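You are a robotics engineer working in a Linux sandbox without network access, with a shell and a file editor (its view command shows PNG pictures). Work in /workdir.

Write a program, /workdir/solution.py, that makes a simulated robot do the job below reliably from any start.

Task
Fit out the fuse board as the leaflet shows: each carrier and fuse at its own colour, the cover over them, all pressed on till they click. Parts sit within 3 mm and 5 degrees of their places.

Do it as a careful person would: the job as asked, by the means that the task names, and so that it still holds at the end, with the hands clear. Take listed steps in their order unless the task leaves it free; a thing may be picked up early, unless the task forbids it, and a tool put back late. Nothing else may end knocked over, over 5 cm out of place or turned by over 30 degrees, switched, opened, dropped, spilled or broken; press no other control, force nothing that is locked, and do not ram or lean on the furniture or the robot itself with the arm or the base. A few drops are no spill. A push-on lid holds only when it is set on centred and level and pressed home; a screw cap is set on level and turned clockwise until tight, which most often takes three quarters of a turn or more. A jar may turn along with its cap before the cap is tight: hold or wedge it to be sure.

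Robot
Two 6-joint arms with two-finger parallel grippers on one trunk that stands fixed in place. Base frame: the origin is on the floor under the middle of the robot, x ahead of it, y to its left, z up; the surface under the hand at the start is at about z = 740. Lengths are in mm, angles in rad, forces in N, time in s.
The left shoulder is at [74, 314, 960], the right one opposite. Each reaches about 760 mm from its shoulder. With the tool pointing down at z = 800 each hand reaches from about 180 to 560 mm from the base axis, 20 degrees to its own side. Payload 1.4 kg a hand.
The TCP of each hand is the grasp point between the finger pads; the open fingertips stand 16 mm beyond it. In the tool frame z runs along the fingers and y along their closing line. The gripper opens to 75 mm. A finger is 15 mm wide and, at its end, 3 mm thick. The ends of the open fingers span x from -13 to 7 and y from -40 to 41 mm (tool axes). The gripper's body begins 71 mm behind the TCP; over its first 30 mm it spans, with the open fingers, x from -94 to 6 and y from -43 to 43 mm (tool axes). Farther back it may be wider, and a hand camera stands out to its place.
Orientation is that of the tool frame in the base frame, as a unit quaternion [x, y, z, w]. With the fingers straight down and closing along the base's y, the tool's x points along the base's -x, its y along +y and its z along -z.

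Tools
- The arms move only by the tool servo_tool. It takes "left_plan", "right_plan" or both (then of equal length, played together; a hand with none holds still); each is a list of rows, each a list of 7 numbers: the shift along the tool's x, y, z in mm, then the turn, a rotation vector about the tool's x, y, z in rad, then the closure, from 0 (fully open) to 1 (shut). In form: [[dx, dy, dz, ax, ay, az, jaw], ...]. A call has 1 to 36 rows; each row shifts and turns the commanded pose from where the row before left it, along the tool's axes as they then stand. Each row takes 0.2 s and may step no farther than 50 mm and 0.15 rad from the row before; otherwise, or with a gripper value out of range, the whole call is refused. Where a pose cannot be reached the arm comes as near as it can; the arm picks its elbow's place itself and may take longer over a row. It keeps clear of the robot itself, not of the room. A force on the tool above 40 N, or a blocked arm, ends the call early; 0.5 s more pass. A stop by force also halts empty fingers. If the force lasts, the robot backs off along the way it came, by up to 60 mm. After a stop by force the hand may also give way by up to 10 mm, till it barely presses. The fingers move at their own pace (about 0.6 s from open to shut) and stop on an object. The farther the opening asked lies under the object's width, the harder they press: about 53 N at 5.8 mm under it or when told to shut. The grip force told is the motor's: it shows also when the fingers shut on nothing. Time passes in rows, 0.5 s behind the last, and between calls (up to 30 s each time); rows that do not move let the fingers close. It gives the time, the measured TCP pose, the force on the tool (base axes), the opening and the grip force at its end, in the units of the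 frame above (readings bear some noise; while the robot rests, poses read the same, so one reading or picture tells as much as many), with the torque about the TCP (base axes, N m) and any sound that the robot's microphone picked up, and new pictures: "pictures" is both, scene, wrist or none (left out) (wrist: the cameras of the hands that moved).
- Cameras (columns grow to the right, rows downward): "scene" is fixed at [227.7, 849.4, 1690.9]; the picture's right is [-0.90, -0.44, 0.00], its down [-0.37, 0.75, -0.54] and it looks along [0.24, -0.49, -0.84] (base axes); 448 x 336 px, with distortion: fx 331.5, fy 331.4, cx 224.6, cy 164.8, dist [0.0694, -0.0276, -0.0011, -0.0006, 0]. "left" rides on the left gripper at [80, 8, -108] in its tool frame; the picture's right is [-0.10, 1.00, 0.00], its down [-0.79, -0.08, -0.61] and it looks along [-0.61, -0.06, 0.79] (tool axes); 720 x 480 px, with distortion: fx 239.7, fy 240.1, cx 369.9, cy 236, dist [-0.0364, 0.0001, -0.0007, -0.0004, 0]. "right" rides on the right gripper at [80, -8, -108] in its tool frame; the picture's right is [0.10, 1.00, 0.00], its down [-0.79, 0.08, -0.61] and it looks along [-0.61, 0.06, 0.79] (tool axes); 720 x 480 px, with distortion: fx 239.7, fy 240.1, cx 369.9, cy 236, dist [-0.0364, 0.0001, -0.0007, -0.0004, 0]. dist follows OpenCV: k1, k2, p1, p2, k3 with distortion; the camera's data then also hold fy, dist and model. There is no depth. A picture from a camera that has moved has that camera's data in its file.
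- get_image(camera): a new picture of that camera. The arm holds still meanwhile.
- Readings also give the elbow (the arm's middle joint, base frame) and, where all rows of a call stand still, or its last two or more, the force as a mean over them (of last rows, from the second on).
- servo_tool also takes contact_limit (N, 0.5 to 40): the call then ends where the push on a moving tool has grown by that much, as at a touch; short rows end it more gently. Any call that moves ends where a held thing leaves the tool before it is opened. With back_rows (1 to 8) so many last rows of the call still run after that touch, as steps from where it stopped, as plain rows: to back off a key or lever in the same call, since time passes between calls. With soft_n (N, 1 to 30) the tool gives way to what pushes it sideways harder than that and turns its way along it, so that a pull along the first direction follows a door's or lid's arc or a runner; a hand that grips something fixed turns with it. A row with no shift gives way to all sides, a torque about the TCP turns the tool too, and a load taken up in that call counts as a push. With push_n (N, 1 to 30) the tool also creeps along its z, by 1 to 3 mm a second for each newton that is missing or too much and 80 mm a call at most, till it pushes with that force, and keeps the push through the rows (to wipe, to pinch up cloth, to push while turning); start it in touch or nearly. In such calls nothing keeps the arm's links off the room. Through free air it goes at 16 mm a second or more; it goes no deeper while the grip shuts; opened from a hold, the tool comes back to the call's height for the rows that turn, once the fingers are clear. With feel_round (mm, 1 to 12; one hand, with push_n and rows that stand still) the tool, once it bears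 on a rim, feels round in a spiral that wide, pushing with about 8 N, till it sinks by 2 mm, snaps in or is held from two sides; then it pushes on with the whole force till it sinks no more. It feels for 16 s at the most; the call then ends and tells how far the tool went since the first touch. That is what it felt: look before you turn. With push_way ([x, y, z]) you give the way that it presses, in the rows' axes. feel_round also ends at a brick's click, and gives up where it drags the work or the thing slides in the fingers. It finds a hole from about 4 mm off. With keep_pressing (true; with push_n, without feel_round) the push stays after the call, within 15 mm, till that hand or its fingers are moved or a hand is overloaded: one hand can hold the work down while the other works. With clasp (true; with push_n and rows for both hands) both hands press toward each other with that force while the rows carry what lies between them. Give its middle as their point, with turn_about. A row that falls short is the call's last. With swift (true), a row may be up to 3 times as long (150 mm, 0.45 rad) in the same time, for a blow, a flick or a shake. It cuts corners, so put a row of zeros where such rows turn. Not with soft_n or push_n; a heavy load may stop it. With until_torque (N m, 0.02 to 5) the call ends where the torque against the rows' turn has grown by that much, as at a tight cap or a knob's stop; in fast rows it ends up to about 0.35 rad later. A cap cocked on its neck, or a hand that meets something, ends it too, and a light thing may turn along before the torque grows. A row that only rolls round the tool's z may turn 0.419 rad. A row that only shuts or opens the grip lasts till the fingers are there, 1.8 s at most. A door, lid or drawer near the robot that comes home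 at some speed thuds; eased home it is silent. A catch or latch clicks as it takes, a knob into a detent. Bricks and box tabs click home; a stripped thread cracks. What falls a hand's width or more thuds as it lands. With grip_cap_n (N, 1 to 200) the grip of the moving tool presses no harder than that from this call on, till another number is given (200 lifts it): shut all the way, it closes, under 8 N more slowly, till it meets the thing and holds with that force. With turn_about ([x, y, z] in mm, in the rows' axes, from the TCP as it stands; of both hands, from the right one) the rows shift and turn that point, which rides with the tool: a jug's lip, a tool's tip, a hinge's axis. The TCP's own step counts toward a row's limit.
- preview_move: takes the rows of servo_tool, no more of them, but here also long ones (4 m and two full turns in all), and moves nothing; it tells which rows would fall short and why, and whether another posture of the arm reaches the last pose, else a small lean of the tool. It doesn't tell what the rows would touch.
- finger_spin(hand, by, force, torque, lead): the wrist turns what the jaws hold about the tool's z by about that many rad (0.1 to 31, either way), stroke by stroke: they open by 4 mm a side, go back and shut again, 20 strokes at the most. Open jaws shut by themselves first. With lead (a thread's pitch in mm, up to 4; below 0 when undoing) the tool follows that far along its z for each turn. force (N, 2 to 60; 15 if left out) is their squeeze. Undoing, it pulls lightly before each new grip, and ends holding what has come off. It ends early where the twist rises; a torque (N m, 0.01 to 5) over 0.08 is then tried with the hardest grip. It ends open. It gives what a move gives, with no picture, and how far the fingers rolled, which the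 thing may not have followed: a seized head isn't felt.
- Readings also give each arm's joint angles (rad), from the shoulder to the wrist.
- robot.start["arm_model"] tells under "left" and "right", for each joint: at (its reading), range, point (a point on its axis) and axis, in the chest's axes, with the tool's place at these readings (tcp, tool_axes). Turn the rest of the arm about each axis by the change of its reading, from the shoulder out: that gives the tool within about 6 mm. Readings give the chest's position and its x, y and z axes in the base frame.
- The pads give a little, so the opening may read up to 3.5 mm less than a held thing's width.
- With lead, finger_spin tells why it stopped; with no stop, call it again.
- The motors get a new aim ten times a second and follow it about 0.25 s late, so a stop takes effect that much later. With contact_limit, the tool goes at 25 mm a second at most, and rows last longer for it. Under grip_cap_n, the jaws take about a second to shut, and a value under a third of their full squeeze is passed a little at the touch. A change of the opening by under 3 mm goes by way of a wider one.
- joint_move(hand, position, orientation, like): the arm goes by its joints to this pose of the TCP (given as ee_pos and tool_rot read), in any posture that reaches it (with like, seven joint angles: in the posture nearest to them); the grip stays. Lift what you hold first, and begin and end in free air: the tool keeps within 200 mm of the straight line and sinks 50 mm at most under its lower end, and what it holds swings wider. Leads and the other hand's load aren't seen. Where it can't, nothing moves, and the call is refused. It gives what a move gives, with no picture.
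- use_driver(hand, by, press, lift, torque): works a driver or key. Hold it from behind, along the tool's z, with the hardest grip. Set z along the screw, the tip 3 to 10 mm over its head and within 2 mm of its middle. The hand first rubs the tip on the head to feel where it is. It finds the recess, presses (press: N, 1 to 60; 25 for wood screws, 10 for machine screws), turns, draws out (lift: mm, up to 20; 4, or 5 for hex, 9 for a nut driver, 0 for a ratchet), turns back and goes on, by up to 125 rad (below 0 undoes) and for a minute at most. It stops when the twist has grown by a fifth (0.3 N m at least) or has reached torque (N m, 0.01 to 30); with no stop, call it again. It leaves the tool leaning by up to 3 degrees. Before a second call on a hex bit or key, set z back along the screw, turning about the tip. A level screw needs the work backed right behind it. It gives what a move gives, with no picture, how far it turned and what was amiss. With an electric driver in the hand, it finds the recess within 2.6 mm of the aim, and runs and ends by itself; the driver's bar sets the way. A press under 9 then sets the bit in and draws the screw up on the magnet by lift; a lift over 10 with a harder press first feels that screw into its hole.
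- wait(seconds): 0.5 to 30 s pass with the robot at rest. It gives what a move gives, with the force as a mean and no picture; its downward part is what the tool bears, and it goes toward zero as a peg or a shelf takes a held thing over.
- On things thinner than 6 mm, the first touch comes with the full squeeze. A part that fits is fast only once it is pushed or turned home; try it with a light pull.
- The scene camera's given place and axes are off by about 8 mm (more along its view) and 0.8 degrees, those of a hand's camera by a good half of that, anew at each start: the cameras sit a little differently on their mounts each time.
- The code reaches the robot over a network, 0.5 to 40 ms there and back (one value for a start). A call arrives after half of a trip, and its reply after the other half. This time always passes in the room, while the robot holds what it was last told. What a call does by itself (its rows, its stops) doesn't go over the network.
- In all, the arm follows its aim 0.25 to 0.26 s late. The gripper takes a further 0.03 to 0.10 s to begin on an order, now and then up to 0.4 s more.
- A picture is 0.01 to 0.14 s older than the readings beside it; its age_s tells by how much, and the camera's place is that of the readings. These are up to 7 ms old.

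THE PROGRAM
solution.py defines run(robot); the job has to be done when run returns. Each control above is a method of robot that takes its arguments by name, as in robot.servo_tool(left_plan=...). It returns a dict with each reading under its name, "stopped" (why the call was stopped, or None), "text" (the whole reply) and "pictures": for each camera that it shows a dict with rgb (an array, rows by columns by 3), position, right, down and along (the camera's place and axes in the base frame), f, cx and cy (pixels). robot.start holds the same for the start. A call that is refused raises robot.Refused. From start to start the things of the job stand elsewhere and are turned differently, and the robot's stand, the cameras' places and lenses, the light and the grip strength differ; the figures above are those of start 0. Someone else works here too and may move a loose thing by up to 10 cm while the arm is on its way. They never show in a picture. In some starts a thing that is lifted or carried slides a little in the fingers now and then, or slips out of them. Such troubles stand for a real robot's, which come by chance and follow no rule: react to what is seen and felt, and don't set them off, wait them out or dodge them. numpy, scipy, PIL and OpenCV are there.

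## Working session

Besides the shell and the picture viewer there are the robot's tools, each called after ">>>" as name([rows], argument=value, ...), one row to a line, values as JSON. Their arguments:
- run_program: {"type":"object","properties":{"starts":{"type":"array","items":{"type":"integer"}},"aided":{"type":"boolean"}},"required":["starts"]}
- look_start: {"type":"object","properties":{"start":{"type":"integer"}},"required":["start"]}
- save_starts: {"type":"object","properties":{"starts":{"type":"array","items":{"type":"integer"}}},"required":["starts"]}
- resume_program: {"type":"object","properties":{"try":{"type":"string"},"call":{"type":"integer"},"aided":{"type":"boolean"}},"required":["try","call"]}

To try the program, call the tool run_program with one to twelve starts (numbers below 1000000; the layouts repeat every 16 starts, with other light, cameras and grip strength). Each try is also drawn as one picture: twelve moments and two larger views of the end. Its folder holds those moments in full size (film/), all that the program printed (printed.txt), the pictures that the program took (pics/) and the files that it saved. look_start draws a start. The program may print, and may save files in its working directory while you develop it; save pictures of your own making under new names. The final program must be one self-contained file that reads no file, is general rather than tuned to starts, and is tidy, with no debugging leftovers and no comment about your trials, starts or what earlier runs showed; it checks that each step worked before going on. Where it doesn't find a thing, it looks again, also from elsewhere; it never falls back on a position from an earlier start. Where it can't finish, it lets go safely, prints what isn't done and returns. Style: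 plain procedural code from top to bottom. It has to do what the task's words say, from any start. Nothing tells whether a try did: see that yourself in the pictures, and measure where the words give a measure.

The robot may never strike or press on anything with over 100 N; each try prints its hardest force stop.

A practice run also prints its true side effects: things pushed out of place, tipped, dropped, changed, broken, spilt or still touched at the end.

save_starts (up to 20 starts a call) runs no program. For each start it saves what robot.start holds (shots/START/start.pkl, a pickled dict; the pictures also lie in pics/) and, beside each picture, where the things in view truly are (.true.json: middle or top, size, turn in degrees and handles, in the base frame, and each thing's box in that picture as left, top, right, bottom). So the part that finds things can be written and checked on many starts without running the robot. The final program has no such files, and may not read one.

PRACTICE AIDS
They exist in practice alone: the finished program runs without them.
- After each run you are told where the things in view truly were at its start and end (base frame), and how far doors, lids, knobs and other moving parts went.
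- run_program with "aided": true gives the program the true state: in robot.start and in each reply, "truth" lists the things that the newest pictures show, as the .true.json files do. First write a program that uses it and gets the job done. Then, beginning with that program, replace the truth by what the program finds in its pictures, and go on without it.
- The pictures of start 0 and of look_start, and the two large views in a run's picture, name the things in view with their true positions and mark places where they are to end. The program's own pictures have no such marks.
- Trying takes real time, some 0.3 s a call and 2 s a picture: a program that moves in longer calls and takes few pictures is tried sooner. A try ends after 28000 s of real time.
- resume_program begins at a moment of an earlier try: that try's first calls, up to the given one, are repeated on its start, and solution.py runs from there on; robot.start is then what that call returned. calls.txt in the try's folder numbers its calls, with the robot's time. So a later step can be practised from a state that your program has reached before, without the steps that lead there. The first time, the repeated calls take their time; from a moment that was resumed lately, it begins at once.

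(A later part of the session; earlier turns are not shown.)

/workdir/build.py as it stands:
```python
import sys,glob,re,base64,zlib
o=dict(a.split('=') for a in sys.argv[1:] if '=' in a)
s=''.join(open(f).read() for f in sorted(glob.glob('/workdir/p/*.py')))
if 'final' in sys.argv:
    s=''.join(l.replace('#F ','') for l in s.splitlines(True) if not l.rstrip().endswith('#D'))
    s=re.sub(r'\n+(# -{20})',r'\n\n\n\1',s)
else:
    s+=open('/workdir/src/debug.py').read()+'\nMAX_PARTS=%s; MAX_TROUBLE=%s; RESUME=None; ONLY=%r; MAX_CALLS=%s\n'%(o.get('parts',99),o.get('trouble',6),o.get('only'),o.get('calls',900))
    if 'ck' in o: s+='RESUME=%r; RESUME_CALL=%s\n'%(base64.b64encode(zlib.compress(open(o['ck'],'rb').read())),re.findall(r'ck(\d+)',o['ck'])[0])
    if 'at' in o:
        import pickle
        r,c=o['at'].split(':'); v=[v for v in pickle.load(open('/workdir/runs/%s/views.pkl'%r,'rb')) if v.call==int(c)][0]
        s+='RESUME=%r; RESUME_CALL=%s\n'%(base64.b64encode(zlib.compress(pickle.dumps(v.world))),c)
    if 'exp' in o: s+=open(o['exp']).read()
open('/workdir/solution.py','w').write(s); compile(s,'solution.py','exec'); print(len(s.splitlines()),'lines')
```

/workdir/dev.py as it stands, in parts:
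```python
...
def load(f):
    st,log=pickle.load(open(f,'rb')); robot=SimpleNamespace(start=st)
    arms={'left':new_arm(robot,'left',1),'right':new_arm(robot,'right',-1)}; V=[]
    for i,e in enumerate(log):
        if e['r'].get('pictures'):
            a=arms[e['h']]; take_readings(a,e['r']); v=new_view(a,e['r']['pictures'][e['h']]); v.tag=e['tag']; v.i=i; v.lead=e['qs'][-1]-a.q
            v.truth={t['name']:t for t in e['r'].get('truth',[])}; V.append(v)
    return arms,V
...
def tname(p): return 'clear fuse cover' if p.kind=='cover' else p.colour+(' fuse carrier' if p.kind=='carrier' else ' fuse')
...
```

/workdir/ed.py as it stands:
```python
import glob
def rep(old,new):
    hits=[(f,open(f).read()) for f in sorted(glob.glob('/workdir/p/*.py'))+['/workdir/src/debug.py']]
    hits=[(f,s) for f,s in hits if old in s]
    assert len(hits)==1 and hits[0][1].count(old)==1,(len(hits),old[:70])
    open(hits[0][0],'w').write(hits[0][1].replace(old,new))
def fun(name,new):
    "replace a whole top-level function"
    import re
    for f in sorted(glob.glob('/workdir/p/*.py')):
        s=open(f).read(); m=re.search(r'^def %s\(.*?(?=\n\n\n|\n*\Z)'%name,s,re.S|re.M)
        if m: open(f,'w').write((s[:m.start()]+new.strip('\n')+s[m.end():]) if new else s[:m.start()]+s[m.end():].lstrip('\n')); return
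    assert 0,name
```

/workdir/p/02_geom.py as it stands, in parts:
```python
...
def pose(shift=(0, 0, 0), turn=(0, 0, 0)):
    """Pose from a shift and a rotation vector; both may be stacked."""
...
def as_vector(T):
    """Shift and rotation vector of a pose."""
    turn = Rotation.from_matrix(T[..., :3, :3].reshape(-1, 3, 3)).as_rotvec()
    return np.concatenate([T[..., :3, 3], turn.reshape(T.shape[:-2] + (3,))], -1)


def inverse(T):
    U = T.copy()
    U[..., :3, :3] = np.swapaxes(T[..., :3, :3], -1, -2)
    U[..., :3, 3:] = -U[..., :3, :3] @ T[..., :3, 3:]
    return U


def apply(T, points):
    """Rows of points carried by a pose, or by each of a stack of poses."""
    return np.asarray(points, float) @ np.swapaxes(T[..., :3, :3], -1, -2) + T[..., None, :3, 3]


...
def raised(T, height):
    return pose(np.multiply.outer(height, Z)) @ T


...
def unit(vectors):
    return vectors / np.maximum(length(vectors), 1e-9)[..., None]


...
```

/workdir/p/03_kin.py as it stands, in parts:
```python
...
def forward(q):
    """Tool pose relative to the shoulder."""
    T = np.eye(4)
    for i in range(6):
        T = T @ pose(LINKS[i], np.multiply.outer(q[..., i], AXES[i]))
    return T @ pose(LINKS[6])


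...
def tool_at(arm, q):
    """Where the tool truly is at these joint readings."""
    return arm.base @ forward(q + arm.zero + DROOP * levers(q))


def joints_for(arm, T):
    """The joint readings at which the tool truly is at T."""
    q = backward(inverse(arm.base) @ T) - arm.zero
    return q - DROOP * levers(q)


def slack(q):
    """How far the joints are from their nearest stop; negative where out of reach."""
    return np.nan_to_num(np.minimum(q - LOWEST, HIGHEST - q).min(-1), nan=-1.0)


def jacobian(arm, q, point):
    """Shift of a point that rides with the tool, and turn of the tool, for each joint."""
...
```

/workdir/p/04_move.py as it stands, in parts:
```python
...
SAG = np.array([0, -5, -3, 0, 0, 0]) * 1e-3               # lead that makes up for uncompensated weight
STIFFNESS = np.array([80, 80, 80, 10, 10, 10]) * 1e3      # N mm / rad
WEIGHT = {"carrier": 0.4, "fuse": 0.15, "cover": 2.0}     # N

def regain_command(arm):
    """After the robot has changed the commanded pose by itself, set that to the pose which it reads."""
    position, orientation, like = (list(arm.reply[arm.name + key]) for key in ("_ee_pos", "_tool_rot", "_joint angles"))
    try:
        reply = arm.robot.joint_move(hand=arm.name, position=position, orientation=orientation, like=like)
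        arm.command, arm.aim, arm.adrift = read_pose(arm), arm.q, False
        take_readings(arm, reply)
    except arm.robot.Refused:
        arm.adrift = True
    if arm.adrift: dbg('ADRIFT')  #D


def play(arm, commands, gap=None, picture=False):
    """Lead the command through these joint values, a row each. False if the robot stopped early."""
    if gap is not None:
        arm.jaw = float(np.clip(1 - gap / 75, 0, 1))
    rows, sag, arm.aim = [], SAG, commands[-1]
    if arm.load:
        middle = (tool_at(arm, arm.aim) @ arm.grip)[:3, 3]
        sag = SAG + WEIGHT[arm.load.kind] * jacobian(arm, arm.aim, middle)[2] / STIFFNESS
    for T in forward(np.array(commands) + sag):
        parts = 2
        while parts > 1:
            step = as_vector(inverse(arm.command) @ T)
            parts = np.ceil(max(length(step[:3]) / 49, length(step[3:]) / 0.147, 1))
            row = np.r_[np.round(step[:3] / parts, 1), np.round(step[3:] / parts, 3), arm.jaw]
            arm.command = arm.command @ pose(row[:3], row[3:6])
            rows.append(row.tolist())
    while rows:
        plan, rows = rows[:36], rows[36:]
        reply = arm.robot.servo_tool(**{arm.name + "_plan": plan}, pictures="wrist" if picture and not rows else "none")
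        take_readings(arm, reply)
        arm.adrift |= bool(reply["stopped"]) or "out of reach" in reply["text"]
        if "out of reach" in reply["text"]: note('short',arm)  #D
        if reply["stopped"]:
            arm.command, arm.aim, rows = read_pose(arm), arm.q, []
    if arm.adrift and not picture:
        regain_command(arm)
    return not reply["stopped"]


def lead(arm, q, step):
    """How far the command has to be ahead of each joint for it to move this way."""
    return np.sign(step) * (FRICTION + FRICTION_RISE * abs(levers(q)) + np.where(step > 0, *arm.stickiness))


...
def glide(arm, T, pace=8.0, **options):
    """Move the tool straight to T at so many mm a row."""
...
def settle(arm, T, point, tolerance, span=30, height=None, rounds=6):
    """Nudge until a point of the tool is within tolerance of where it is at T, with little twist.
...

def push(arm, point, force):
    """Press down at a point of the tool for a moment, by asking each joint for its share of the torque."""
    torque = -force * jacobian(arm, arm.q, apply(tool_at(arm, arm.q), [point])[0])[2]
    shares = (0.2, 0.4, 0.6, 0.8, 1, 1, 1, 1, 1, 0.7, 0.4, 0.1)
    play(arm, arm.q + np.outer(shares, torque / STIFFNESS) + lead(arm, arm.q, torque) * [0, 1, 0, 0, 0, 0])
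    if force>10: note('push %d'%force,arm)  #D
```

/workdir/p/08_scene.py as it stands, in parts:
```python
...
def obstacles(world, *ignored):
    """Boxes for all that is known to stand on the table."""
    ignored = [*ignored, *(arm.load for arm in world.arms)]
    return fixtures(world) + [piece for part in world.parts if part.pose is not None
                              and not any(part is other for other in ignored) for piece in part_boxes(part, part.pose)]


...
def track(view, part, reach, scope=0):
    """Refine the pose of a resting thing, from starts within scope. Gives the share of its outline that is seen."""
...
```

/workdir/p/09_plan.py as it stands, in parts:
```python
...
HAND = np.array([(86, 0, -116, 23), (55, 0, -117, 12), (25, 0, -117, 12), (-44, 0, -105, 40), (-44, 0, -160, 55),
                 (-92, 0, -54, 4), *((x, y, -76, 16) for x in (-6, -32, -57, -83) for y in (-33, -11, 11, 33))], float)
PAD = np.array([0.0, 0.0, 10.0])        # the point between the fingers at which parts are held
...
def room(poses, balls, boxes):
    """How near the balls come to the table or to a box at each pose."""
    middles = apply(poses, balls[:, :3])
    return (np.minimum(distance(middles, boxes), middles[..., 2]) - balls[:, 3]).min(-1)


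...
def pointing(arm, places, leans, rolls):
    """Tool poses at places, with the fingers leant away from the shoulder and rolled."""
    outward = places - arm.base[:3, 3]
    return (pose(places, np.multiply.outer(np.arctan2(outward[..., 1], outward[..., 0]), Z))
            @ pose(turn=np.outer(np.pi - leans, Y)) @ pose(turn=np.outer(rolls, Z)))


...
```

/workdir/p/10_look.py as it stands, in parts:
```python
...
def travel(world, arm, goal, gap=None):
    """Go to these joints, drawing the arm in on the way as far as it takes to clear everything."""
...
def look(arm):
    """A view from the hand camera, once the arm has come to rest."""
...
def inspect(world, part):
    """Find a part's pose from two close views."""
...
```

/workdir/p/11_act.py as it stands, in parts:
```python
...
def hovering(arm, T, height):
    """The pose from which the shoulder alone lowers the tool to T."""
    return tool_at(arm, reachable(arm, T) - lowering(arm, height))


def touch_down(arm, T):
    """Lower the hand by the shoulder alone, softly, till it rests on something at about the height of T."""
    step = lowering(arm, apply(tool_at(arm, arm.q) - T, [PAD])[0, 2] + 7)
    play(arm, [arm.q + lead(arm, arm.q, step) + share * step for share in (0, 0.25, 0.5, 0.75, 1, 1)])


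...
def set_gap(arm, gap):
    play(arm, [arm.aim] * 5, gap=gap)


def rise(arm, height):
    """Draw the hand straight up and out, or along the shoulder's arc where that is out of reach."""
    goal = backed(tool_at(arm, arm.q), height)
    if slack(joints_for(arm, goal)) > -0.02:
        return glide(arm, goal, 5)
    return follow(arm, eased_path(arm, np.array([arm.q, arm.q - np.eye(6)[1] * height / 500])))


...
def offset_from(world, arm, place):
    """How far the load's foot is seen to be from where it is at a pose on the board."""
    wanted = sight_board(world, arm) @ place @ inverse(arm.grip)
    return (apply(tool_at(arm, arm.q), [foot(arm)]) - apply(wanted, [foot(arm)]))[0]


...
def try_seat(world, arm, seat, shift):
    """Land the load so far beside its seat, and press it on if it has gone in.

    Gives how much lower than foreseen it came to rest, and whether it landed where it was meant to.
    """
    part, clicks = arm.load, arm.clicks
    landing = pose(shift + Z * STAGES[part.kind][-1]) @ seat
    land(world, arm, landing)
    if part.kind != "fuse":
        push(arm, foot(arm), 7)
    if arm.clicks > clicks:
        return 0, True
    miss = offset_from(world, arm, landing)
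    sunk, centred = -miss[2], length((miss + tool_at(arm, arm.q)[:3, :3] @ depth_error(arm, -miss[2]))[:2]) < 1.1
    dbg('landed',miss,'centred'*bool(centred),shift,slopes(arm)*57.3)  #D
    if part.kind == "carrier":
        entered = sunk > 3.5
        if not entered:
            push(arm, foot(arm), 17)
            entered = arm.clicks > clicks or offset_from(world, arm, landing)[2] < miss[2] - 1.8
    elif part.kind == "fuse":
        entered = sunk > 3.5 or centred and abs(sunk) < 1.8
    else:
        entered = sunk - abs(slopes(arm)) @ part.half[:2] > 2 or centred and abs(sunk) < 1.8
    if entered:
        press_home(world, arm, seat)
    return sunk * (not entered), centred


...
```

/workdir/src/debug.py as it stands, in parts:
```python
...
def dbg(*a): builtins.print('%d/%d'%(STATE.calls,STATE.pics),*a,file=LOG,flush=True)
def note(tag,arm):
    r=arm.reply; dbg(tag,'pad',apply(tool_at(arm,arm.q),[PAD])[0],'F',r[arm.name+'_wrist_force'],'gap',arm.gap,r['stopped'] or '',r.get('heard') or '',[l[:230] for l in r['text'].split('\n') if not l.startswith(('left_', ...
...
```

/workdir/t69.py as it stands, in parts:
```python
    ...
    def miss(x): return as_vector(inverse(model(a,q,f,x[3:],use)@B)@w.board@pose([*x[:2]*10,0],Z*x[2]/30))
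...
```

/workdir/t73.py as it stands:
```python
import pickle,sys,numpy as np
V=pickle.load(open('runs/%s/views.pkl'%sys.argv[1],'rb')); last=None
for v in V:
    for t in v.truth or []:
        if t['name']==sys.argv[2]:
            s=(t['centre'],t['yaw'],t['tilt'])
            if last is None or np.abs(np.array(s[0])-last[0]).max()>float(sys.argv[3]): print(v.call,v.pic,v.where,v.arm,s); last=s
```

>>> run_program(starts=[131,121,122,123,125,134], aided=true)

```text
start 131: the program ran to its end; ended at 599 s after 214 calls; force stops 0; side effects: none; picture: runs/045_start131/film.png
truly, at the start (base frame, mm): slate fuse board middle [651.0, 199.0, 758.0], turned 106.0 degrees; green fuse carrier middle [454.0, 439.0, 769.0], turned -104.0 degrees; green fuse middle [449.0, 14.0, 747.0], turned -170.0 degrees; yellow fuse carrier middle [747.0, 580.0, 761.0], turned 105.0 degrees; yellow fuse middle [425.0, -143.0, 747.0], turned -16.0 degrees; red fuse carrier middle [440.0, 381.0, 769.0], turned -104.0 degrees; red fuse middle [444.0, 100.0, 747.0], turned -78.0 degrees; blue fuse carrier middle [666.0, 383.0, 761.0], turned 70.0 degrees; blue fuse middle [515.0, -103.0, 757.0], turned -90.0 degrees; clear fuse cover middle [685.0, -175.0, 783.0], turned 29.0 degrees; carrier holder middle [462.0, 468.0, 751.0], turned -104.0 degrees
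truly, at the end (base frame, mm): slate fuse board middle [651.0, 199.0, 758.0], turned 106.0 degrees; green fuse carrier middle [665.0, 119.0, 784.0], turned -74.0 degrees; green fuse middle [449.0, 14.0, 747.0], turned -170.0 degrees; yellow fuse carrier middle [768.0, 565.0, 753.0], turned -86.0 degrees; yellow fuse middle [425.0, -143.0, 747.0], turned -16.0 degrees; red fuse carrier middle [440.0, 381.0, 769.0], turned -104.0 degrees; red fuse middle [444.0, 100.0, 747.0], turned -78.0 degrees; blue fuse carrier middle [666.0, 383.0, 761.0], turned 70.0 degrees; blue fuse middle [515.0, -103.0, 757.0], turned -90.0 degrees; clear fuse cover middle [685.0, -175.0, 783.0], turned 29.0 degrees; carrier holder middle [462.0, 468.0, 751.0], turned -104.0 degrees; leaflet middle [875.0, 266.0, 873.0], turned -93.0 degrees
yellow carrier: the fingers did not close on it squarely; looking again
yellow carrier: no grasp is within reach; looking again
yellow carrier: no grasp is within reach; looking again
yellow carrier: no grasp is within reach; looking again
yellow carrier: no grasp is within reach; looking again

start 121: the program ran to its end; ended at 880 s after 432 calls; force stops 0; side effects: none; picture: runs/045_start121/film.png
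truly, at the start (base frame, mm): slate fuse board middle [391.0, 194.0, 758.0], turned 46.0 degrees; green fuse carrier middle [493.0, 464.0, 769.0], turned -107.0 degrees; green fuse middle [258.0, -54.0, 747.0], turned -79.0 degrees; yellow fuse carrier middle [444.0, 599.0, 753.0], turned -176.0 degrees; yellow fuse middle [269.0, -222.0, 747.0], turned 98.0 degrees; red fuse carrier middle [476.0, 406.0, 769.0], turned -107.0 degrees; red fuse middle [240.0, 2.0, 747.0], turned 175.0 degrees; blue fuse carrier middle [510.0, 521.0, 769.0], turned -107.0 degrees; blue fuse middle [267.0, -157.0, 747.0], turned -149.0 degrees; clear fuse cover middle [467.0, -133.0, 783.0], turned -90.0 degrees; fuse holder middle [365.0, -80.0, 747.0], turned -90.0 degrees; carrier holder middle [501.0, 493.0, 751.0], turned -107.0 degrees
truly, at the end (base frame, mm): slate fuse board middle [388.0, 197.0, 758.0], turned 44.0 degrees; green fuse carrier middle [322.0, 148.0, 784.0], turned -136.0 degrees; green fuse middle [323.0, 147.0, 804.0], turned -136.0 degrees; yellow fuse carrier middle [361.0, 185.0, 784.0], turned -136.0 degrees; yellow fuse middle [361.0, 185.0, 804.0], turned 44.0 degrees; red fuse carrier middle [401.0, 222.0, 784.0], turned -136.0 degrees; red fuse middle [400.0, 223.0, 804.0], turned -136.0 degrees; blue fuse carrier middle [439.0, 260.0, 784.0], turned -136.0 degrees; blue fuse middle [439.0, 261.0, 804.0], turned -136.0 degrees; clear fuse cover middle [381.0, 204.0, 802.0], turned -136.0 degrees

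start 122: the program ran to its end; ended at 1837 s after 838 calls; force stops 0; side effects: none; picture: runs/045_start122/film.png
truly, at the start (base frame, mm): slate fuse board middle [516.0, 269.0, 758.0], turned -6.0 degrees; green fuse carrier middle [430.0, 493.0, 761.0], turned 2.0 degrees; green fuse middle [437.0, 72.0, 747.0], turned 119.0 degrees; yellow fuse carrier middle [644.0, 755.0, 761.0], turned 63.0 degrees; yellow fuse middle [504.0, -124.0, 747.0], turned 130.0 degrees; red fuse carrier middle [499.0, 474.0, 761.0], turned 86.0 degrees; red fuse middle [436.0, 128.0, 747.0], turned -57.0 degrees; blue fuse carrier middle [637.0, 533.0, 769.0], turned -70.0 degrees; blue fuse middle [420.0, -52.0, 747.0], turned 102.0 degrees; clear fuse cover middle [673.0, 51.0, 783.0], turned 80.0 degrees
truly, at the end (base frame, mm): slate fuse board middle [516.0, 269.0, 758.0], turned -6.0 degrees; green fuse carrier middle [436.0, 287.0, 784.0], turned -6.0 degrees; green fuse middle [436.0, 287.0, 804.0], turned 174.0 degrees; yellow fuse carrier middle [490.0, 281.0, 784.0], turned 174.0 degrees; yellow fuse middle [490.0, 282.0, 804.0], turned -6.0 degrees; red fuse carrier middle [544.0, 275.0, 784.0], turned 174.0 degrees; red fuse middle [544.0, 276.0, 804.0], turned -6.0 degrees; blue fuse carrier middle [598.0, 270.0, 784.0], turned 174.0 degrees; blue fuse middle [598.0, 270.0, 804.0], turned 174.0 degrees; clear fuse cover middle [517.0, 278.0, 802.0], turned -6.0 degrees
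yellow carrier: it slipped out of the fingers; looking again

start 123: the program ran to its end; ended at 1406 s after 712 calls; force stops 0; side effects: none; picture: runs/045_start123/film.png
truly, at the start (base frame, mm): slate fuse board middle [499.0, 252.0, 758.0], turned -95.0 degrees; green fuse carrier middle [489.0, 518.0, 769.0], turned -112.0 degrees; green fuse middle [554.0, -7.0, 747.0], turned -132.0 degrees; yellow fuse carrier middle [576.0, 674.0, 753.0], turned -113.0 degrees; yellow fuse middle [371.0, -77.0, 747.0], turned 71.0 degrees; red fuse carrier middle [466.0, 463.0, 769.0], turned -112.0 degrees; red fuse middle [360.0, 125.0, 747.0], turned -10.0 degrees; blue fuse carrier middle [511.0, 574.0, 769.0], turned -112.0 degrees; blue fuse middle [400.0, 8.0, 747.0], turned -30.0 degrees; clear fuse cover middle [725.0, -5.0, 783.0], turned -98.0 degrees; carrier holder middle [500.0, 546.0, 751.0], turned -112.0 degrees
truly, at the end (base frame, mm): slate fuse board middle [499.0, 252.0, 758.0], turned -95.0 degrees; green fuse carrier middle [515.0, 332.0, 784.0], turned -95.0 degrees; green fuse middle [514.0, 332.0, 805.0], turned -96.0 degrees; yellow fuse carrier middle [510.0, 279.0, 784.0], turned 85.0 degrees; yellow fuse middle [510.0, 279.0, 804.0], turned 85.0 degrees; red fuse carrier middle [505.0, 225.0, 784.0], turned -95.0 degrees; red fuse middle [504.0, 225.0, 804.0], turned 85.0 degrees; blue fuse carrier middle [500.0, 171.0, 784.0], turned -95.0 degrees; blue fuse middle [499.0, 171.0, 804.0], turned 85.0 degrees; clear fuse cover middle [508.0, 252.0, 802.0], turned -95.0 degrees
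cover: the board is no longer where it was; looking again
cover: it slipped out of the fingers; looking again

start 125: the program ran to its end; ended at 1645 s after 908 calls; force stops 0; side effects: none; picture: runs/045_start125/film.png
truly, at the start (base frame, mm): slate fuse board middle [570.0, 157.0, 758.0], turned -168.0 degrees; green fuse carrier middle [477.0, 407.0, 769.0], turned -86.0 degrees; green fuse middle [517.0, -53.0, 757.0], turned -89.0 degrees; yellow fuse carrier middle [619.0, 630.0, 761.0], turned 159.0 degrees; yellow fuse middle [422.0, -109.0, 747.0], turned -123.0 degrees; red fuse carrier middle [481.0, 347.0, 769.0], turned -86.0 degrees; red fuse middle [432.0, 14.0, 747.0], turned -178.0 degrees; blue fuse carrier middle [429.0, 459.0, 768.0], turned 103.0 degrees; blue fuse middle [517.0, -101.0, 757.0], turned -89.0 degrees; clear fuse cover middle [662.0, -169.0, 783.0], turned 66.0 degrees; carrier holder middle [475.0, 437.0, 751.0], turned -86.0 degrees; fuse holder middle [517.0, -77.0, 747.0], turned -89.0 degrees
truly, at the end (base frame, mm): slate fuse board middle [570.0, 157.0, 758.0], turned -168.0 degrees; green fuse carrier middle [651.0, 165.0, 784.0], turned -168.0 degrees; green fuse middle [406.0, 88.0, 747.0], turned -29.0 degrees; yellow fuse carrier middle [599.0, 153.0, 784.0], turned 12.0 degrees; yellow fuse middle [422.0, -109.0, 747.0], turned -123.0 degrees; red fuse carrier middle [546.0, 143.0, 784.0], turned -168.0 degrees; red fuse middle [432.0, 14.0, 747.0], turned -178.0 degrees; blue fuse carrier middle [493.0, 132.0, 784.0], turned 12.0 degrees; blue fuse middle [517.0, -101.0, 757.0], turned -89.0 degrees; clear fuse cover middle [662.0, -169.0, 783.0], turned 66.0 degrees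; carrier holder middle [475.0, 437.0, 751.0], turned -86.0 degrees
green carrier: it slipped out of the fingers; looking again
green carrier: it sits askew between the fingers; looking again
green fuse: it did not click home; looking again
green fuse: it did not click home; looking again

start 134: the program ran to its end; ended at 1115 s after 563 calls; force stops 0; side effects: none; picture: runs/045_start134/film.png
truly, at the start (base frame, mm): slate fuse board middle [560.0, 96.0, 758.0], turned 88.0 degrees; green fuse carrier middle [394.0, 404.0, 769.0], turned -113.0 degrees; green fuse middle [426.0, -107.0, 757.0], turned -86.0 degrees; yellow fuse carrier middle [432.0, 607.0, 761.0], turned 142.0 degrees; yellow fuse middle [490.0, -281.0, 747.0], turned 61.0 degrees; red fuse carrier middle [370.0, 349.0, 769.0], turned -113.0 degrees; red fuse middle [325.0, -1.0, 747.0], turned -31.0 degrees; blue fuse carrier middle [417.0, 459.0, 769.0], turned -113.0 degrees; blue fuse middle [346.0, -240.0, 747.0], turned 166.0 degrees; clear fuse cover middle [653.0, -175.0, 783.0], turned 33.0 degrees; carrier holder middle [405.0, 432.0, 751.0], turned -113.0 degrees; fuse holder middle [428.0, -132.0, 747.0], turned -86.0 degrees
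truly, at the end (base frame, mm): slate fuse board middle [560.0, 96.0, 758.0], turned 88.0 degrees; green fuse carrier middle [546.0, 15.0, 784.0], turned -92.0 degrees; green fuse middle [547.0, 15.0, 804.0], turned -92.0 degrees; yellow fuse carrier middle [549.0, 69.0, 784.0], turned 88.0 degrees; yellow fuse middle [548.0, 69.0, 804.0], turned -92.0 degrees; red fuse carrier middle [551.0, 123.0, 784.0], turned -92.0 degrees; red fuse middle [550.0, 123.0, 804.0], turned 88.0 degrees; blue fuse carrier middle [553.0, 177.0, 784.0], turned -92.0 degrees; blue fuse middle [552.0, 177.0, 804.0], turned -92.0 degrees; clear fuse cover middle [550.0, 96.0, 802.0], turned 88.0 degrees; carrier holder middle [405.0, 432.0, 751.0], turned -113.0 degrees; fuse holder middle [428.0, -132.0, 747.0], turned -86.0 degrees
```

```bash
cd /workdir; python3 brief.py '045*' | cut -c1-420
```

```text
--- 045_start121
39/18 bca L18: L-6.1 *
71/28 rca L12: L-6.6 *
103/39 yca L-42 w68 T89: RG L-2.1(0.9,-0.3,6) q *
171/56 gca L12: L-6.5 p P p P RG L-3.8 p *P
235/74 bfu L12: L-0.1(-0.4,-0.6,6) *
264/84 rfu L12: L0.1(-0.2,0.4,6) *
294/94 yfu R-12: L1.4(0.1,-0,7) *
328/106 gfu L-6: L-1.3(-1.1,-0.5,5) L-0.(0.3,-0.5,5) *
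369/120 cover R18 relay:
391/128 cover L18: L-13.3 * end real 1011 cpu 55
--- 045_start122
40/19 bca L36 relay: lg 0/0.0 0/-0.0 0/-0.0 0/0.2
73/28 bca L18 w68: L-7.8 *
101/38 rca L6: L-8.6 *
137/51 yca L32 w29 PINCH: g0.04 lg 40/0.0 90/0.1 90/0.2 90/0.5
173/59 yca L66 w68 relay T90: lg 87/-0.0 90/-0.7 90/-0.5 90/-0.6
199/66 yca L-42 w68 relay T90: lg 1/0.0 90/0.1 90/-0.0 90/-0.8
235/72 yca L54 w68 relay T89: <the held thing left the tool> !!247/76 it slipped out of the fi lg -/0.0 -/-0.1 -/-0.1 -/-3.6
271/85 yca L54 w68 relay T90: lg 179/0.0 180/0.3 180/0.0 180/0.5
294/92 yca L-0 w29 PINCH T180: lg 135/-0.0 127/0.3 112/0.1 90/-1.8
316/97 yca L90 w68 relay T90: lg 90/0.0 90/0.0 90/0.2 90/-0.9
340/104 yca L54 w68 relay T90: lg 1/0.0 90/-0.1 90/-0.2 90/-0.1
373/113 gca L-42 w68 relay T90: lg 0/0.0 90/-0.0 90/0.0 90/0.8
404/122 gca L54 w68 relay T90: lg 4/0.0 90/0.1 90/0.0 90/-1.5
436/130 gca L78 w68 relay T90: lg 90/-0.0 90/-0.1 90/-0.1 90/1.5
460/136 gca L54 w68 relay T90: lg 1/0.0 0/0.2 0/0.4 0/-2.5
487/142 gca L6: L-5.3 p *P
526/156 yca L72 w68 relay T91: lg 90/0.0 90/-0.6 90/-0.7 90/0.5
546/162 yca L54 w68 relay T90: lg 1/0.0 0/-0.7 0/-0.4 0/-0.0
572/168 yca L6: L-4.6 *
608/181 bfu L12: L0.4(1.1,-0.3,6) L0.1(0.1,-0.4,6) *
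653/197 rfu L6: L-0.(0.4,-0.1,6) *
683/207 yfu R12 relay:
705/213 yfu L6: L0.6(0.7,0.2,6) *
738/224 gfu L6: L-0.3(0.1,-0.6,6) *
768/235 cover L48 relay:
794/241 cover L18: L-13.9 p *P end real 2199 cpu 170
--- 045_start123
43/22 bca L18: L2.2(1.5,0.7,14) q L-4.5 *
93/40 gca L12: L-3.4(-0.5,0.1,9) *q p P p P lg 1/0.0 1/-0.1 1/0.0 1/0.3
136/54 rca L12: S3. L-5.7 *
168/66 yca L-48 w68 relay T90: g0.52 g0.52 lg 92/0.0 90/0.2 90/0.2 90/-1.5
206/76 yca L90 w68 relay T90: lg 89/0.0 90/0.3 90/-0.1 90/1.0
234/84 yca L54 w68 relay T90: lg 2/0.0 90/-0.3 90/-0.1 90/-2.1
267/92 yca L-42 w68 T90: g0.20 g0.46 S6.5 RG RG L0.8(0.4,-2,14) q RG L-0.3(-0.7,-1.1,14) q RG L-8.2 p P g0.19 *
390/127 bfu L12: L0.9(0.5,0.6,6) L0.(-1.4,0.4,6) *
433/142 gfu L24: L1.4(1.5,0.3,6) L0.(-0.5,0.1,6) *
480/158 rfu L12: L1.8(0.9,-0.2,7) L-0.2(-1.2,0.6,6) *
518/173 yfu L12: RG L0.9(2.2,0.1,6) L-0.(0.2,-0.1,6) *
573/191 cover L66: !!591/197 the board lost
619/207 cover L36: <the held thing left the tool> !!640/214 it slipped out of the fi
664/224 cover L36: L-14.9 * end real 1801 cpu 118
--- 045_start125
42/21 gca L42 w68: g0.00 !!63/28 it slipped out of the fi lg 0/0.0 -/-0.1 -/-0.2 -/0.8
87/37 gca L42 w68: g0.02 g0.00 !!108/45 it sits askew between th lg 1/0.0 0/0.1 0/0.1 0/-0.2
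140/56 gca L4 w29 PINCH: lg 1/0.0 0/-0.3 0/0.1 0/0.6
162/62 gca L42 w68: g0.29 g0.52 L1.5(1.1,2.6,14) q L0.7(1.3,-1.5,14) *q p <t hand): the arm was blocked> P p <t hand): the arm was blocked> P lg 1/0.0 1/-0.4 1/-0.0 1/-0.4
230/86 yca L-36: L-1.7(0,-0.7,6) *q p <t hand): the arm was blocked> P lg 1/0.0 1/-0.1 1/0.1 1/0.7
279/104 rca L24: L2.4(1.8,1.4,14) q L-7.8 *
329/124 bca L0 relay TUMB T19: lg 6/0.0 13/0.2 50/0.8 50/1.1
352/131 bca L30 w68 T50: L-3.7 *
391/143 gfu R18 relay:
419/149 gfu L-18: S12.5 L0.3(0.7,-0.8,7) p < (hand on something outside)> P RG L0.1(2.7,-1.2,6) p < (hand on something outside)> P L-0.3(-0.3,-0.6,6) p < (hand on something outside)> P RG L-0.2(0.7,-0.8,6) p < (hand on something outside)> P L-0.7(4.8,-0.6,6) p < (hand on something outside)> P L-0.1(-0.3,-0.6,6) p < (hand on something outside)> P RG L-0.3(-0.3,-0.6,6) p < (hand on something outside)> P L-0.1(0.9,0.2,6
617/211 gfu L-18: S12.5 L0.4(0.7,-0.8,6) p < (hand on something outside)> P RG RG RG RG RG L-0.6(0.9,0.2,5) L0.2(0.7,-0.8,6) p < (hand on something outside)> P RG RG RG RG RG L-2.6(0.9,0.2,3) RG RG RG RG RG L0.7(-0.5,0.3,4) RG RG RG RG RG L1.(-0.5,0.3,5) L1.2(-3.8,-1,6) p <t hand): the arm was blocked> P L1.6(-1.9,-1.4,7) p < (hand on something outside)> P !!882/270 it did not click home end real 2337 cpu 156
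--- 045_start131
41/20 gca L48: S2. L5.3(8.9,-1,15) q L-6. *
89/39 yca L31 w29 PINCH: !!117/43 the fingers did not clos lg 90/0.0 90/-0.3 90/-0.0 90/1.3 !!141/52 no grasp is within reach lg -/0.0 -/-0.1 -/-0.2 -/1.7 !!166/62 no grasp is within reach lg -/0.0 -/-0.0 -/0.1 -/1.0 !!190/71 no grasp is within reach lg -/0.0 -/-0.0 -/0.1 -/0.6 !!214/80 no grasp is within reach end real 603 cpu 141
--- 045_start134
41/20 gca L24: L-7.9 *
76/32 yca L18: g0.50 L3.8(3.5,-1.2,14) q L-7.7 *
135/54 rca L18: L1.5(2.6,-1.2,14) q L-8.1 *
194/74 bca L12: S2.5 L2.7(2.7,-0.2,14) q RG L-8.2 *
254/96 gfu L24: L0.2(0.3,-0.4,6) *
287/107 yfu R18 relay:
311/114 yfu L18: L1.(0.4,-0.3,7) L-0.4(-0.6,-0.4,6) *
361/131 rfu L18: L1.2(0.6,-0.3,6) L-0.4(-1.4,-0.4,6) L-0.6(-0.4,-0.3,6) *
417/150 bfu R12 relay:
444/157 bfu L18: L1.1(0.7,-0.3,6) L-0.3(-0.3,-0.3,6) *
492/173 cover R36 relay:
514/179 cover L18: RG RG <snap> end real 1404 cpu 72
```

```bash
cd /workdir; cat > seg.sh <<'E'
#!/bin/bash
# seg.sh RUN FROM TO [n]
if [ -n "$4" ]; then cat runs/$1/dev.txt; else grep -v "nudge\|####" runs/$1/dev.txt; fi | awk -F/ -v a=$2 -v b=$3 '$1>=a && $1<=b' | sed 's/  */ /g; s/\[ /[/g' | cut -c1-${W:-170}
E
chmod +x seg.sh; ./seg.sh 045_start131 85 118 n; python3 t73.py 045_start131 'yellow fuse carrier' 0.5; echo; ./seg.sh 045_start125 419 460; python3 t73.py 045_start122 'green fuse carrier' 3 | head -12; grep -h -B2 "letgo [0-4]/" runs/045_start12[23]/dev.txt | grep -v "seated\|push\|--" | cut -c1-120 | grep -A1 straight | grep -v -- "^--"
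```

```text
85/37 letgo 1/0.0 0/-0.2 0/0.2 0/0.9
85/37 #### checkpoint yellow carrier real 228 cpu 29
89/39 == yellow carrier [752.9 570.1 21. ] tilt 0 score [0.51, 0.51] left lean 31 width 29 x -26 cost 6.1 ('PINCH', array([-26. , 6. , 1.1, 0.9])) 
91/40 track 0.67 [-3.1 -1.6 -0.5 -0. -0. -0.2]
93/40 nudge [0. -6.5 -0. -8.7 -3.9 3.6] [-2.5 -2.2 2.7 -4.7 -3.8 2.1] [0. -36.8 0. -21.9 -17. 13.7]
94/40 nudge [0. 0. 0. -15.2 -9.6 6.8] [-1.8 -2. 3.4 -11.1 -12.2 0.9] [0. 0. 0. -23.4 -17.1 14.4]
95/40 nudge [0. 0. 0. -7.9 0. 21.9] [-0.4 -0.3 0.8 -16.1 -0.4 21.1] [0. 0. 0. -25. 0. 15.9]
96/40 nudge [0. 0. -0. 4. -4. 0.] [-0.5 -1.4 2.4 4.2 -2.9 -0.1] [0. 0. 0. 19.8 -15.8 0. ]
97/41 track 0.42 [1.1 3.6 0.1 -0. -0. 0. ]
98/41 nudge [0. 12.3 0. -32.8 -19.4 13.5] [0.5 21.3 0.9 -42.7 -19.6 16.1] [0. 42.1 0. -23.5 -16.3 16.4]
99/41 nudge [0. -7. 0. 0. 0. -3.6] [0.3 -0.7 -6. 3.6 1.4 -7. ] [0. -38.4 0. 0. 0. -13.9]
100/41 nudge [0. -6.3 -0. 8.3 0. 2. ] [0.6 -1.8 2.9 9.5 0.1 1.9] [0. -39.9 0. 19.8 0. 15.1]
101/41 nudge [0. -5.8 0. -4.6 0. -8.2] [0. -7.1 4.2 -10.5 -1.7 -9. ] [0. -41.4 0. -22.1 0. -12.4]
102/41 nudge [0. 0. 0. 0. 3.3 0. ] [0.5 -0.7 1.4 -0.4 4.2 0. ] [0. 0. 0. 0. 16.5 0. ]
103/42 track 0.37 [-0.4 1.3 -0.1 -0. -0. -0. ]
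104/42 nudge [0. 0. 0. 0. 0. 25.2] [-1. 0. 0.7 0.4 -0. 25.9] [0. 0. 0. 0. 0. 15.1]
105/42 nudge [0. 3.9 0. -6.7 -7.2 0. ] [-1.1 2.5 -3.9 -19.2 -4.1 -0.9] [0. 40.6 0. -20.6 -16.2 0. ]
106/42 nudge [0. 3.5 0. 13.9 -7.5 0. ] [0.3 4.4 -7.1 7. -6.4 0. ] [0. 41.4 0. 19.3 -17.7 0. ]
107/42 nudge [0. 0. 0. 19.2 0. 0. ] [-0.1 -0.9 0.9 23.6 -0.5 -0. ] [0. 0. 0. 20.8 0. 0. ]
108/42 nudge [0. 0. 0. -4.3 0. 0. ] [0. -2.4 4.1 -6.5 0. -0.1] [0. 0. 0. -19.1 0. 0. ]
109/42 nudge [0. 0. 0. -2.6 0. -2.3] [0.7 0.9 -1.4 -0.2 0.2 -4. ] [0. 0. 0. -18. 0. -12.1]
110/42 nudge [0. -0. 0. -2. 0. -9.] [-1.1 -2.2 3.9 -4.4 -0.6 -9. ] [0. 0. 0. -19.2 0. -11.2]
111/43 track 0.34 [0.1 -0.9 0.1 -0. -0. -0. ]
113/43 nudge [0. -0. 0. -18.3 0. 21.1] [-2.5 -5.4 10.3 -20.7 -2.1 21. ] [0. 0. 0. -17.8 0. 14.8]
114/43 nudge [0. 0. -0. 0. -5.7 13.9] [-1. 1.6 -3.2 1.9 -7.2 13.1] [0. 0. 0. 0. -18.3 14.9]
115/43 nudge [0. -0. -0. 0. -3.8 1.5] [-0.3 -0.9 1.1 0.2 -3.2 3. ] [0. 0. 0. 0. -17.5 15.3]
116/43 nudge [0. 0. 0. 0. 0. 2.6] [-0.4 0.6 -0.8 0.1 0.2 2. ] [0. 0. 0. 0. 0. 14.6]
116/43 at grasp [-0.8 -0.7 -1.3 -0.7 0.3 2.3] pad [723.6 567.5 27. ] F [3.2, 2.1, -2.2] gap 47.0 
117/43 shut pad [724.2 567.8 28. ] F [1.6, 1.4, -2.0] gap 0.0 
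117/43 !! yellow carrier the fingers did not close on it squarely [None, None]
4 1 look_around left ([747.0, 580.0, 761.0], 105.0, 0)
123 44 look_around left ([768.0, 565.0, 753.0], -86.0, 90)

419/149 == green fuse [405.4 85.9 7. ] tilt 0 score [0.86, 0.86] left lean -18 width 14 x 0 cost 6.1 seat roll 24 
422/150 track 0.88 [-1.3 2.8 0. -0. -0. -0.4]
425/151 track 0.80 [0. 0.4 0. -0. -0. -0.2]
427/151 touched at -0.9
427/151 at grasp [-0.5 0.7 -0.2 0. 0. -0.1] pad [403. 84.1 6.5] F [-4.9, 4.1, 6.0] gap 31.2 ['stops so far: 3']
428/151 shut pad [403.3 84.2 6.5] F [-3.6, 3.3, 5.0] gap 12.9 ['stops so far: 3']
429/152 grip share 0.76 change [-1.1 0.2 -0. -0. 0. -0. ]
435/155 SLIDE [12.5 11.5] -0.16 0.05
435/155 outline 0.61 0.35
435/155 off seat [0.6 0.3 32.4 0.4 -0.5 -0.2] true [1.9 -0. 33. ] yaw 0 tilt 9 board 181 0.88 [0.5 -2.1 0. ]
437/156 off seat [-1.4 -1.3 14.7 -0.3 0.1 -0.2] true [-0.4 -1.6 15. ] yaw 0 tilt 9 board 180 0.92 [0.2 -1.4 -0.2]
440/157 off seat [-0.7 -0.4 8.7 0.3 -0.2 -0.1] true [0.7 -0.8 9. ] yaw 0 tilt 9 board 176 0.90 [0.4 -1. 0.2]
442/158 off seat [-0.5 0. 6. 0.5 -0.1 -0.1] true [0.7 -0.8 7. ] yaw 0 tilt 8 board 165 0.89 [0.1 -0.8 -1. ]
442/158 landed [0.1 -0.5 0.3] centred [0. 0. 0.] [-0.2 -22.8]
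443/158 push 19 pad [648.8 154.2 65.6] F [0.4, -0.2, 6.6] gap 12.8 ['stops so far: 3']
444/158 >> servo_tool stopped in row 7 (left hand): the arm was blocked (hand on something outside); the commanded pose is now the measured one 
445/158 push 27 pad [649.4 156.1 66.4] F [1.2, -0.5, 1.2] gap 12.8 ['stops so far: 4']
445/158 learn [-0. -0. 0.]
448/160 off seat [1.1 5.8 18.5 0.3 -1.3 -0.1] true [1.9 5.1 19. ] yaw 1 tilt 9 board 180 0.89 [0.3 -1. 0.2]
450/161 off seat [-0. 0.8 12.1 0.3 0.1 -0.1] true [0.9 0.2 13. ] yaw 0 tilt 9 board 176 0.87 [1.2 0.7 -0.3]
456/161 REGAIN [-0.6 1.4 -0.3 -0.2 0.1 -0. ]
458/162 off seat [3.3 -2.5 11.2 -0.7 -1.3 -0.2] true [4.3 -3.6 12. ] yaw 1 tilt 10 board 178 0.89 [0.5 -0.8 0. ]
4 1 look_around left ([430.0, 493.0, 761.0], 2.0, 0)
216 69 pick_up left ([403.0, 491.0, 753.0], -177.0, 90)
388 120 pick_up left ([402.0, 490.0, 802.0], 31.0, 90)
402 121 look_at left ([428.0, 459.0, 753.0], -60.0, 90)
420 128 pick_up left ([428.0, 459.0, 803.0], -134.0, 90)
434 129 look_at left ([471.0, 575.0, 753.0], 180.0, 90)
449 134 pick_up left ([469.0, 574.0, 800.0], -148.0, 91)
458 135 look_at left ([442.0, 537.0, 753.0], -61.0, 90)
471 140 pick_up left ([442.0, 538.0, 803.0], -128.0, 90)
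485 141 look_at left ([438.0, 576.0, 761.0], 0.0, 0)
500 147 pick_up left ([437.0, 575.0, 809.0], 0.0, 1)
502 148 sight_board left ([437.0, 288.0, 825.0], -6.0, 0)
64/25    straight [-0.   0.1  1.9] [ 0.2  0.3 -0. ]
68/25    letgo 0/0.0 0/-0.0 0/-0.0 0/0.2
227/70    straight [-0.3  0.5  1.3] [0.5 0.1 0. ]
231/70    letgo 1/0.0 90/0.1 90/-0.0 90/-0.8
365/111    straight [0.4 0.3 1. ] [-0.2 -0.3 -0. ]
369/111    letgo 1/0.0 90/-0.1 90/-0.2 90/-0.1
396/120    straight [-0.1 -0.4  1.3] [-0.1 -0.1 -0.1]
400/120    letgo 0/0.0 90/-0.0 90/0.0 90/0.8
428/128    straight [1.1 0.1 1.6] [ 0.2  0.1 -0.3]
432/128    letgo 4/0.0 90/0.1 90/0.0 90/-1.5
479/140    straight [0.6 0.6 1.3] [-0.1  0.1 -0.1]
483/140    letgo 1/0.0 0/0.2 0/0.4 0/-2.5
564/166    straight [-0.1  0.7  0.8] [-0.1 -0.2  0.2]
568/166    letgo 1/0.0 0/-0.7 0/-0.4 0/-0.0
259/90    straight [0.6 0.7 1.4] [-0.2  0.2 -0.1]
263/90    letgo 2/0.0 90/-0.3 90/-0.1 90/-2.1
```

```bash
cd /workdir; cat t39.py; python3 t39.py 330 70 045_start131:38,39,40,41,42,43
```

```text
from dev import *
if os.path.exists('v/a.png'): os.remove('v/a.png')
ims=[]; size=int(sys.argv[1]); R=float(sys.argv[2])
for arg in sys.argv[3:]:
    r,ii=arg.split(':'); V=views_of(r); K=sorted(V)
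    for i in ii.split(','):
        i=min(K,key=lambda k:abs(k-int(i)-.1)); v=open_view(V[i]); a=v.arm; n=open_view(V[K[min(K.index(i)+1,len(K)-1)]])
        pad=apply(tool_at(a,v.q),[PAD*(11 if v.where=='look_at' else 1)])[0]
        if a.load is None:
            k=min(range(9),key=lambda k:1e9 if v.world.parts[k].pose is None else length(v.world.parts[k].pose[:3,3]-pad)); p=v.world.parts[k]; T=p.pose if n.world.parts[k].pose is None else n.world.parts[k].pose
        else: p=a.load; T=tool_at(a,v.q)@(n.arm.grip if n.arm.load else a.grip)
        ims+=[crop(v,project(v,T[:3,3]),R,size,[outline_px(v,p,T)],text='%s %d %s'%(r[-2:],i,v.where))]
sheet(ims,1400//size)
```

View /workdir/v/a.png

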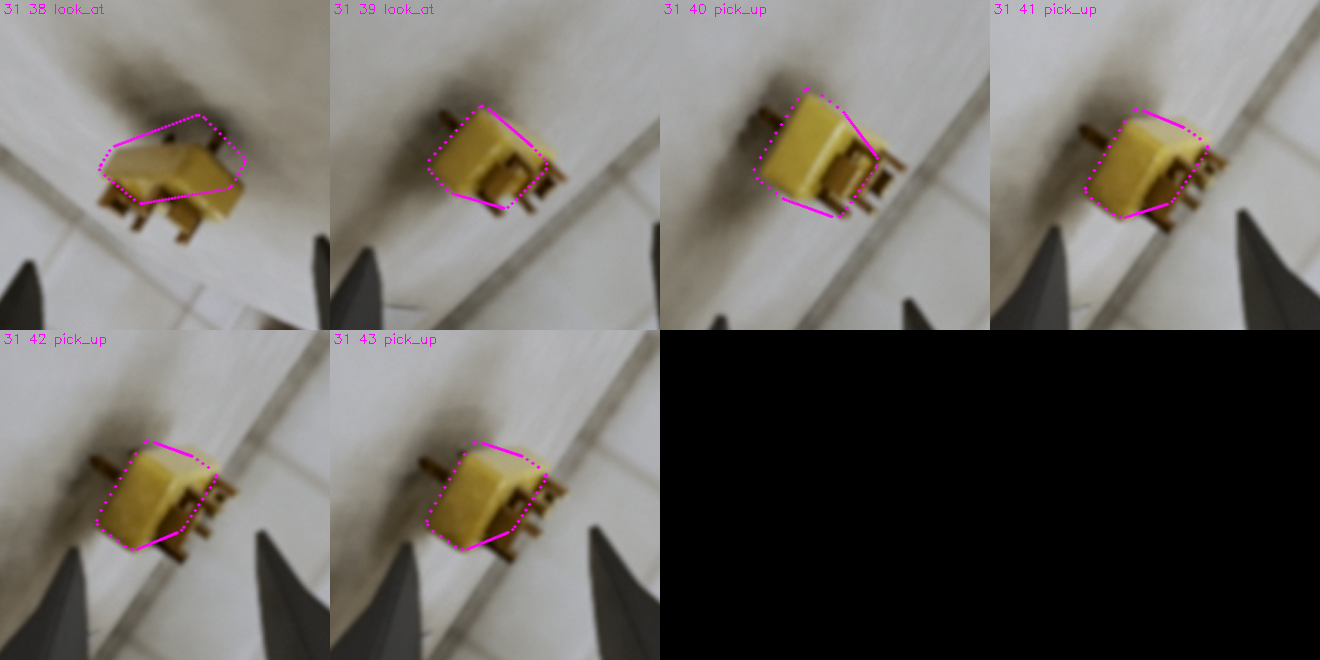

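```bash
cd /workdir; cat > e12.py <<'E'
from ed import *
rep('''def play(arm, commands, gap=None, picture=False):
    """Lead the command through these joint values, a row each. False if the robot stopped early."""''','''def play(arm, commands, gap=None, picture=False, press=0.0):
    """Lead the command through these joint values, a row each, bearing the load. False if the robot stopped early."""''')
rep('''    rows, sag, arm.aim = [], SAG, commands[-1]
    if arm.load:
        middle = (tool_at(arm, arm.aim) @ arm.grip)[:3, 3]
        sag = SAG + WEIGHT[arm.load.kind] * jacobian(arm, arm.aim, middle)[2] / STIFFNESS
    for T in forward(np.array(commands) + sag):''','''    rows, arm.aim = [], commands[-1]
    lift, point = (WEIGHT[arm.load.kind], arm.grip[:3, 3]) if arm.load else (-press, PAD)
    for T in forward(np.array(commands) + SAG + lift * lifting(arm, arm.aim, point)):''')
rep('''def regain_command(arm):''','''def lifting(arm, q, point):
    """The lead of the command that lifts a point of the tool with one newton."""
    return jacobian(arm, q, apply(tool_at(arm, q), [point])[0])[2] / STIFFNESS


def regain_command(arm):''')
fun('push','''
def push(arm, point, force):
    """Press down at a point of the tool for a moment, by asking each joint for its share of the torque."""
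    step = -force * lifting(arm, arm.q, point)
    shares = (0.2, 0.4, 0.6, 0.8, 1, 1, 1, 1, 1, 0.7, 0.4, 0.1)
    play(arm, arm.q + np.outer(shares, step) + lead(arm, arm.q, step) * [0, 1, 0, 0, 0, 0])
    if force>10: note('push %d'%force,arm)  #D
''')
rep('''            entered = arm.clicks > clicks or offset_from(world, arm, landing)[2] < miss[2] - 1.8''','''            entered = arm.clicks == clicks and offset_from(world, arm, landing)[2] < miss[2] - 1.8''')
E
python3 e12.py; cat > src/x_drag.py <<'E'

def tru(arm,p): return [(t['centre'],t['yaw'],t['tilt']) for t in arm.reply.get('truth',[]) if t['name']==tname(p)]
def fit_out(world,kind):
    part=world.parts[1]; inspect(world,part); arm=world.arms[0]
    dbg(as_vector(part.pose),tru(arm,part),as_vector(world.board))
    ch=np.array(list(itertools.product((0,-8,8,-16,16,-24,24),np.arange(0.6,1.4,0.04),np.arange(-1.9,2,0.19))))
    def poses():
        places=apply(part.pose,np.outer(ch[:,0],X))+Z*(abs(part.pose[2,:3])@part.half+3)
        return pointing(arm,places,*ch[:,1:].T)@pose(-14*Z)
    P=poses(); q=joints_for(arm,P); free=room(P,HAND,obstacles(world))
    c=np.where((slack(q)>0.02)&(free>3),abs(ch[:,0])*0.1+np.interp(q[:,2],(0.27,0.8),(3,0))+20/(abs(free)+3),np.inf); i=c.argmin()
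    dbg(ch[i],q[i],free[i])
    travel(world,arm,joints_for(arm,raised(P[i],50)),40)
    for reach,scope,h in ((6,14,25),(5,7,12)):
        track(look(arm),part,reach,scope); T=poses()[i]; glide(arm,hovering(arm,T,h)); settle(arm,hovering(arm,T,h),PAD,1.5)
    set_gap(arm,0); look(arm)
    touch_down(arm,T); look(arm); dbg('down',as_vector(inverse(T)@tool_at(arm,arm.q))*DEG,(tool_at(arm,arm.q)-T)[:3,3],tru(arm,part))
    T=tool_at(arm,arm.q); way=unit((arm.base-T)[:3,3]*[1,1,0])
    glide(arm,pose(way*90)@T,5,press=3); note('dragged',arm); dbg((tool_at(arm,arm.q)-pose(way*90)@T)[:3,3],tru(arm,part)); look(arm); dbg(tru(arm,part))
    rise(arm,50); look(arm); dbg(tru(arm,part))
    raise KeyboardInterrupt
E
ls runs/045_start131/ck*; python3 build.py ck=runs/045_start131/ck137.pkl exp=src/x_drag.py
```

```text
runs/045_start131/ck136.pkl
runs/045_start131/ck161.pkl
runs/045_start131/ck185.pkl
runs/045_start131/ck209.pkl
runs/045_start131/ck36.pkl
runs/045_start131/ck85.pklTraceback (most recent call last):
  File "/workdir/build.py", line 9, in <module>
    if 'ck' in o: s+='RESUME=%r; RESUME_CALL=%s\n'%(base64.b64encode(zlib.compress(open(o['ck'],'rb').read())),re.findall(r'ck(\d+)',o['ck'])[0])
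                                                                                   ~~~~^^^^^^^^^^^^^^
FileNotFoundError: [Errno 2] No such file or directory: 'runs/045_start131/ck137.pkl'
```

```bash
cd /workdir; python3 build.py ck=runs/045_start131/ck136.pkl exp=src/x_drag.py
```

```text
1783 lines
```

>>> resume_program(try="045_start131", call=136, aided=true)

```text
start 131: the program ran to its end; ended at 354 s after 21 calls; force stops 0; side effects: none; picture: runs/046_start131/film.png
truly, at the start (base frame, mm): slate fuse board middle [651.0, 199.0, 758.0], turned 106.0 degrees; green fuse carrier middle [454.0, 439.0, 769.0], turned -104.0 degrees; green fuse middle [449.0, 14.0, 747.0], turned -170.0 degrees; yellow fuse carrier middle [747.0, 580.0, 761.0], turned 105.0 degrees; yellow fuse middle [425.0, -143.0, 747.0], turned -16.0 degrees; red fuse carrier middle [440.0, 381.0, 769.0], turned -104.0 degrees; red fuse middle [444.0, 100.0, 747.0], turned -78.0 degrees; blue fuse carrier middle [666.0, 383.0, 761.0], turned 70.0 degrees; blue fuse middle [515.0, -103.0, 757.0], turned -90.0 degrees; clear fuse cover middle [685.0, -175.0, 783.0], turned 29.0 degrees; carrier holder middle [462.0, 468.0, 751.0], turned -104.0 degrees
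truly, at the end (base frame, mm): slate fuse board middle [651.0, 199.0, 758.0], turned 106.0 degrees; green fuse carrier middle [665.0, 119.0, 784.0], turned -74.0 degrees; green fuse middle [449.0, 14.0, 747.0], turned -170.0 degrees; yellow fuse carrier middle [770.0, 566.0, 753.0], turned -56.0 degrees; yellow fuse middle [425.0, -143.0, 747.0], turned -16.0 degrees; red fuse carrier middle [440.0, 381.0, 769.0], turned -104.0 degrees; red fuse middle [444.0, 100.0, 747.0], turned -78.0 degrees; blue fuse carrier middle [666.0, 383.0, 761.0], turned 70.0 degrees; blue fuse middle [515.0, -103.0, 757.0], turned -90.0 degrees; clear fuse cover middle [685.0, -175.0, 783.0], turned 29.0 degrees; carrier holder middle [462.0, 468.0, 751.0], turned -104.0 degrees; leaflet middle [875.0, 266.0, 873.0], turned -93.0 degrees
```

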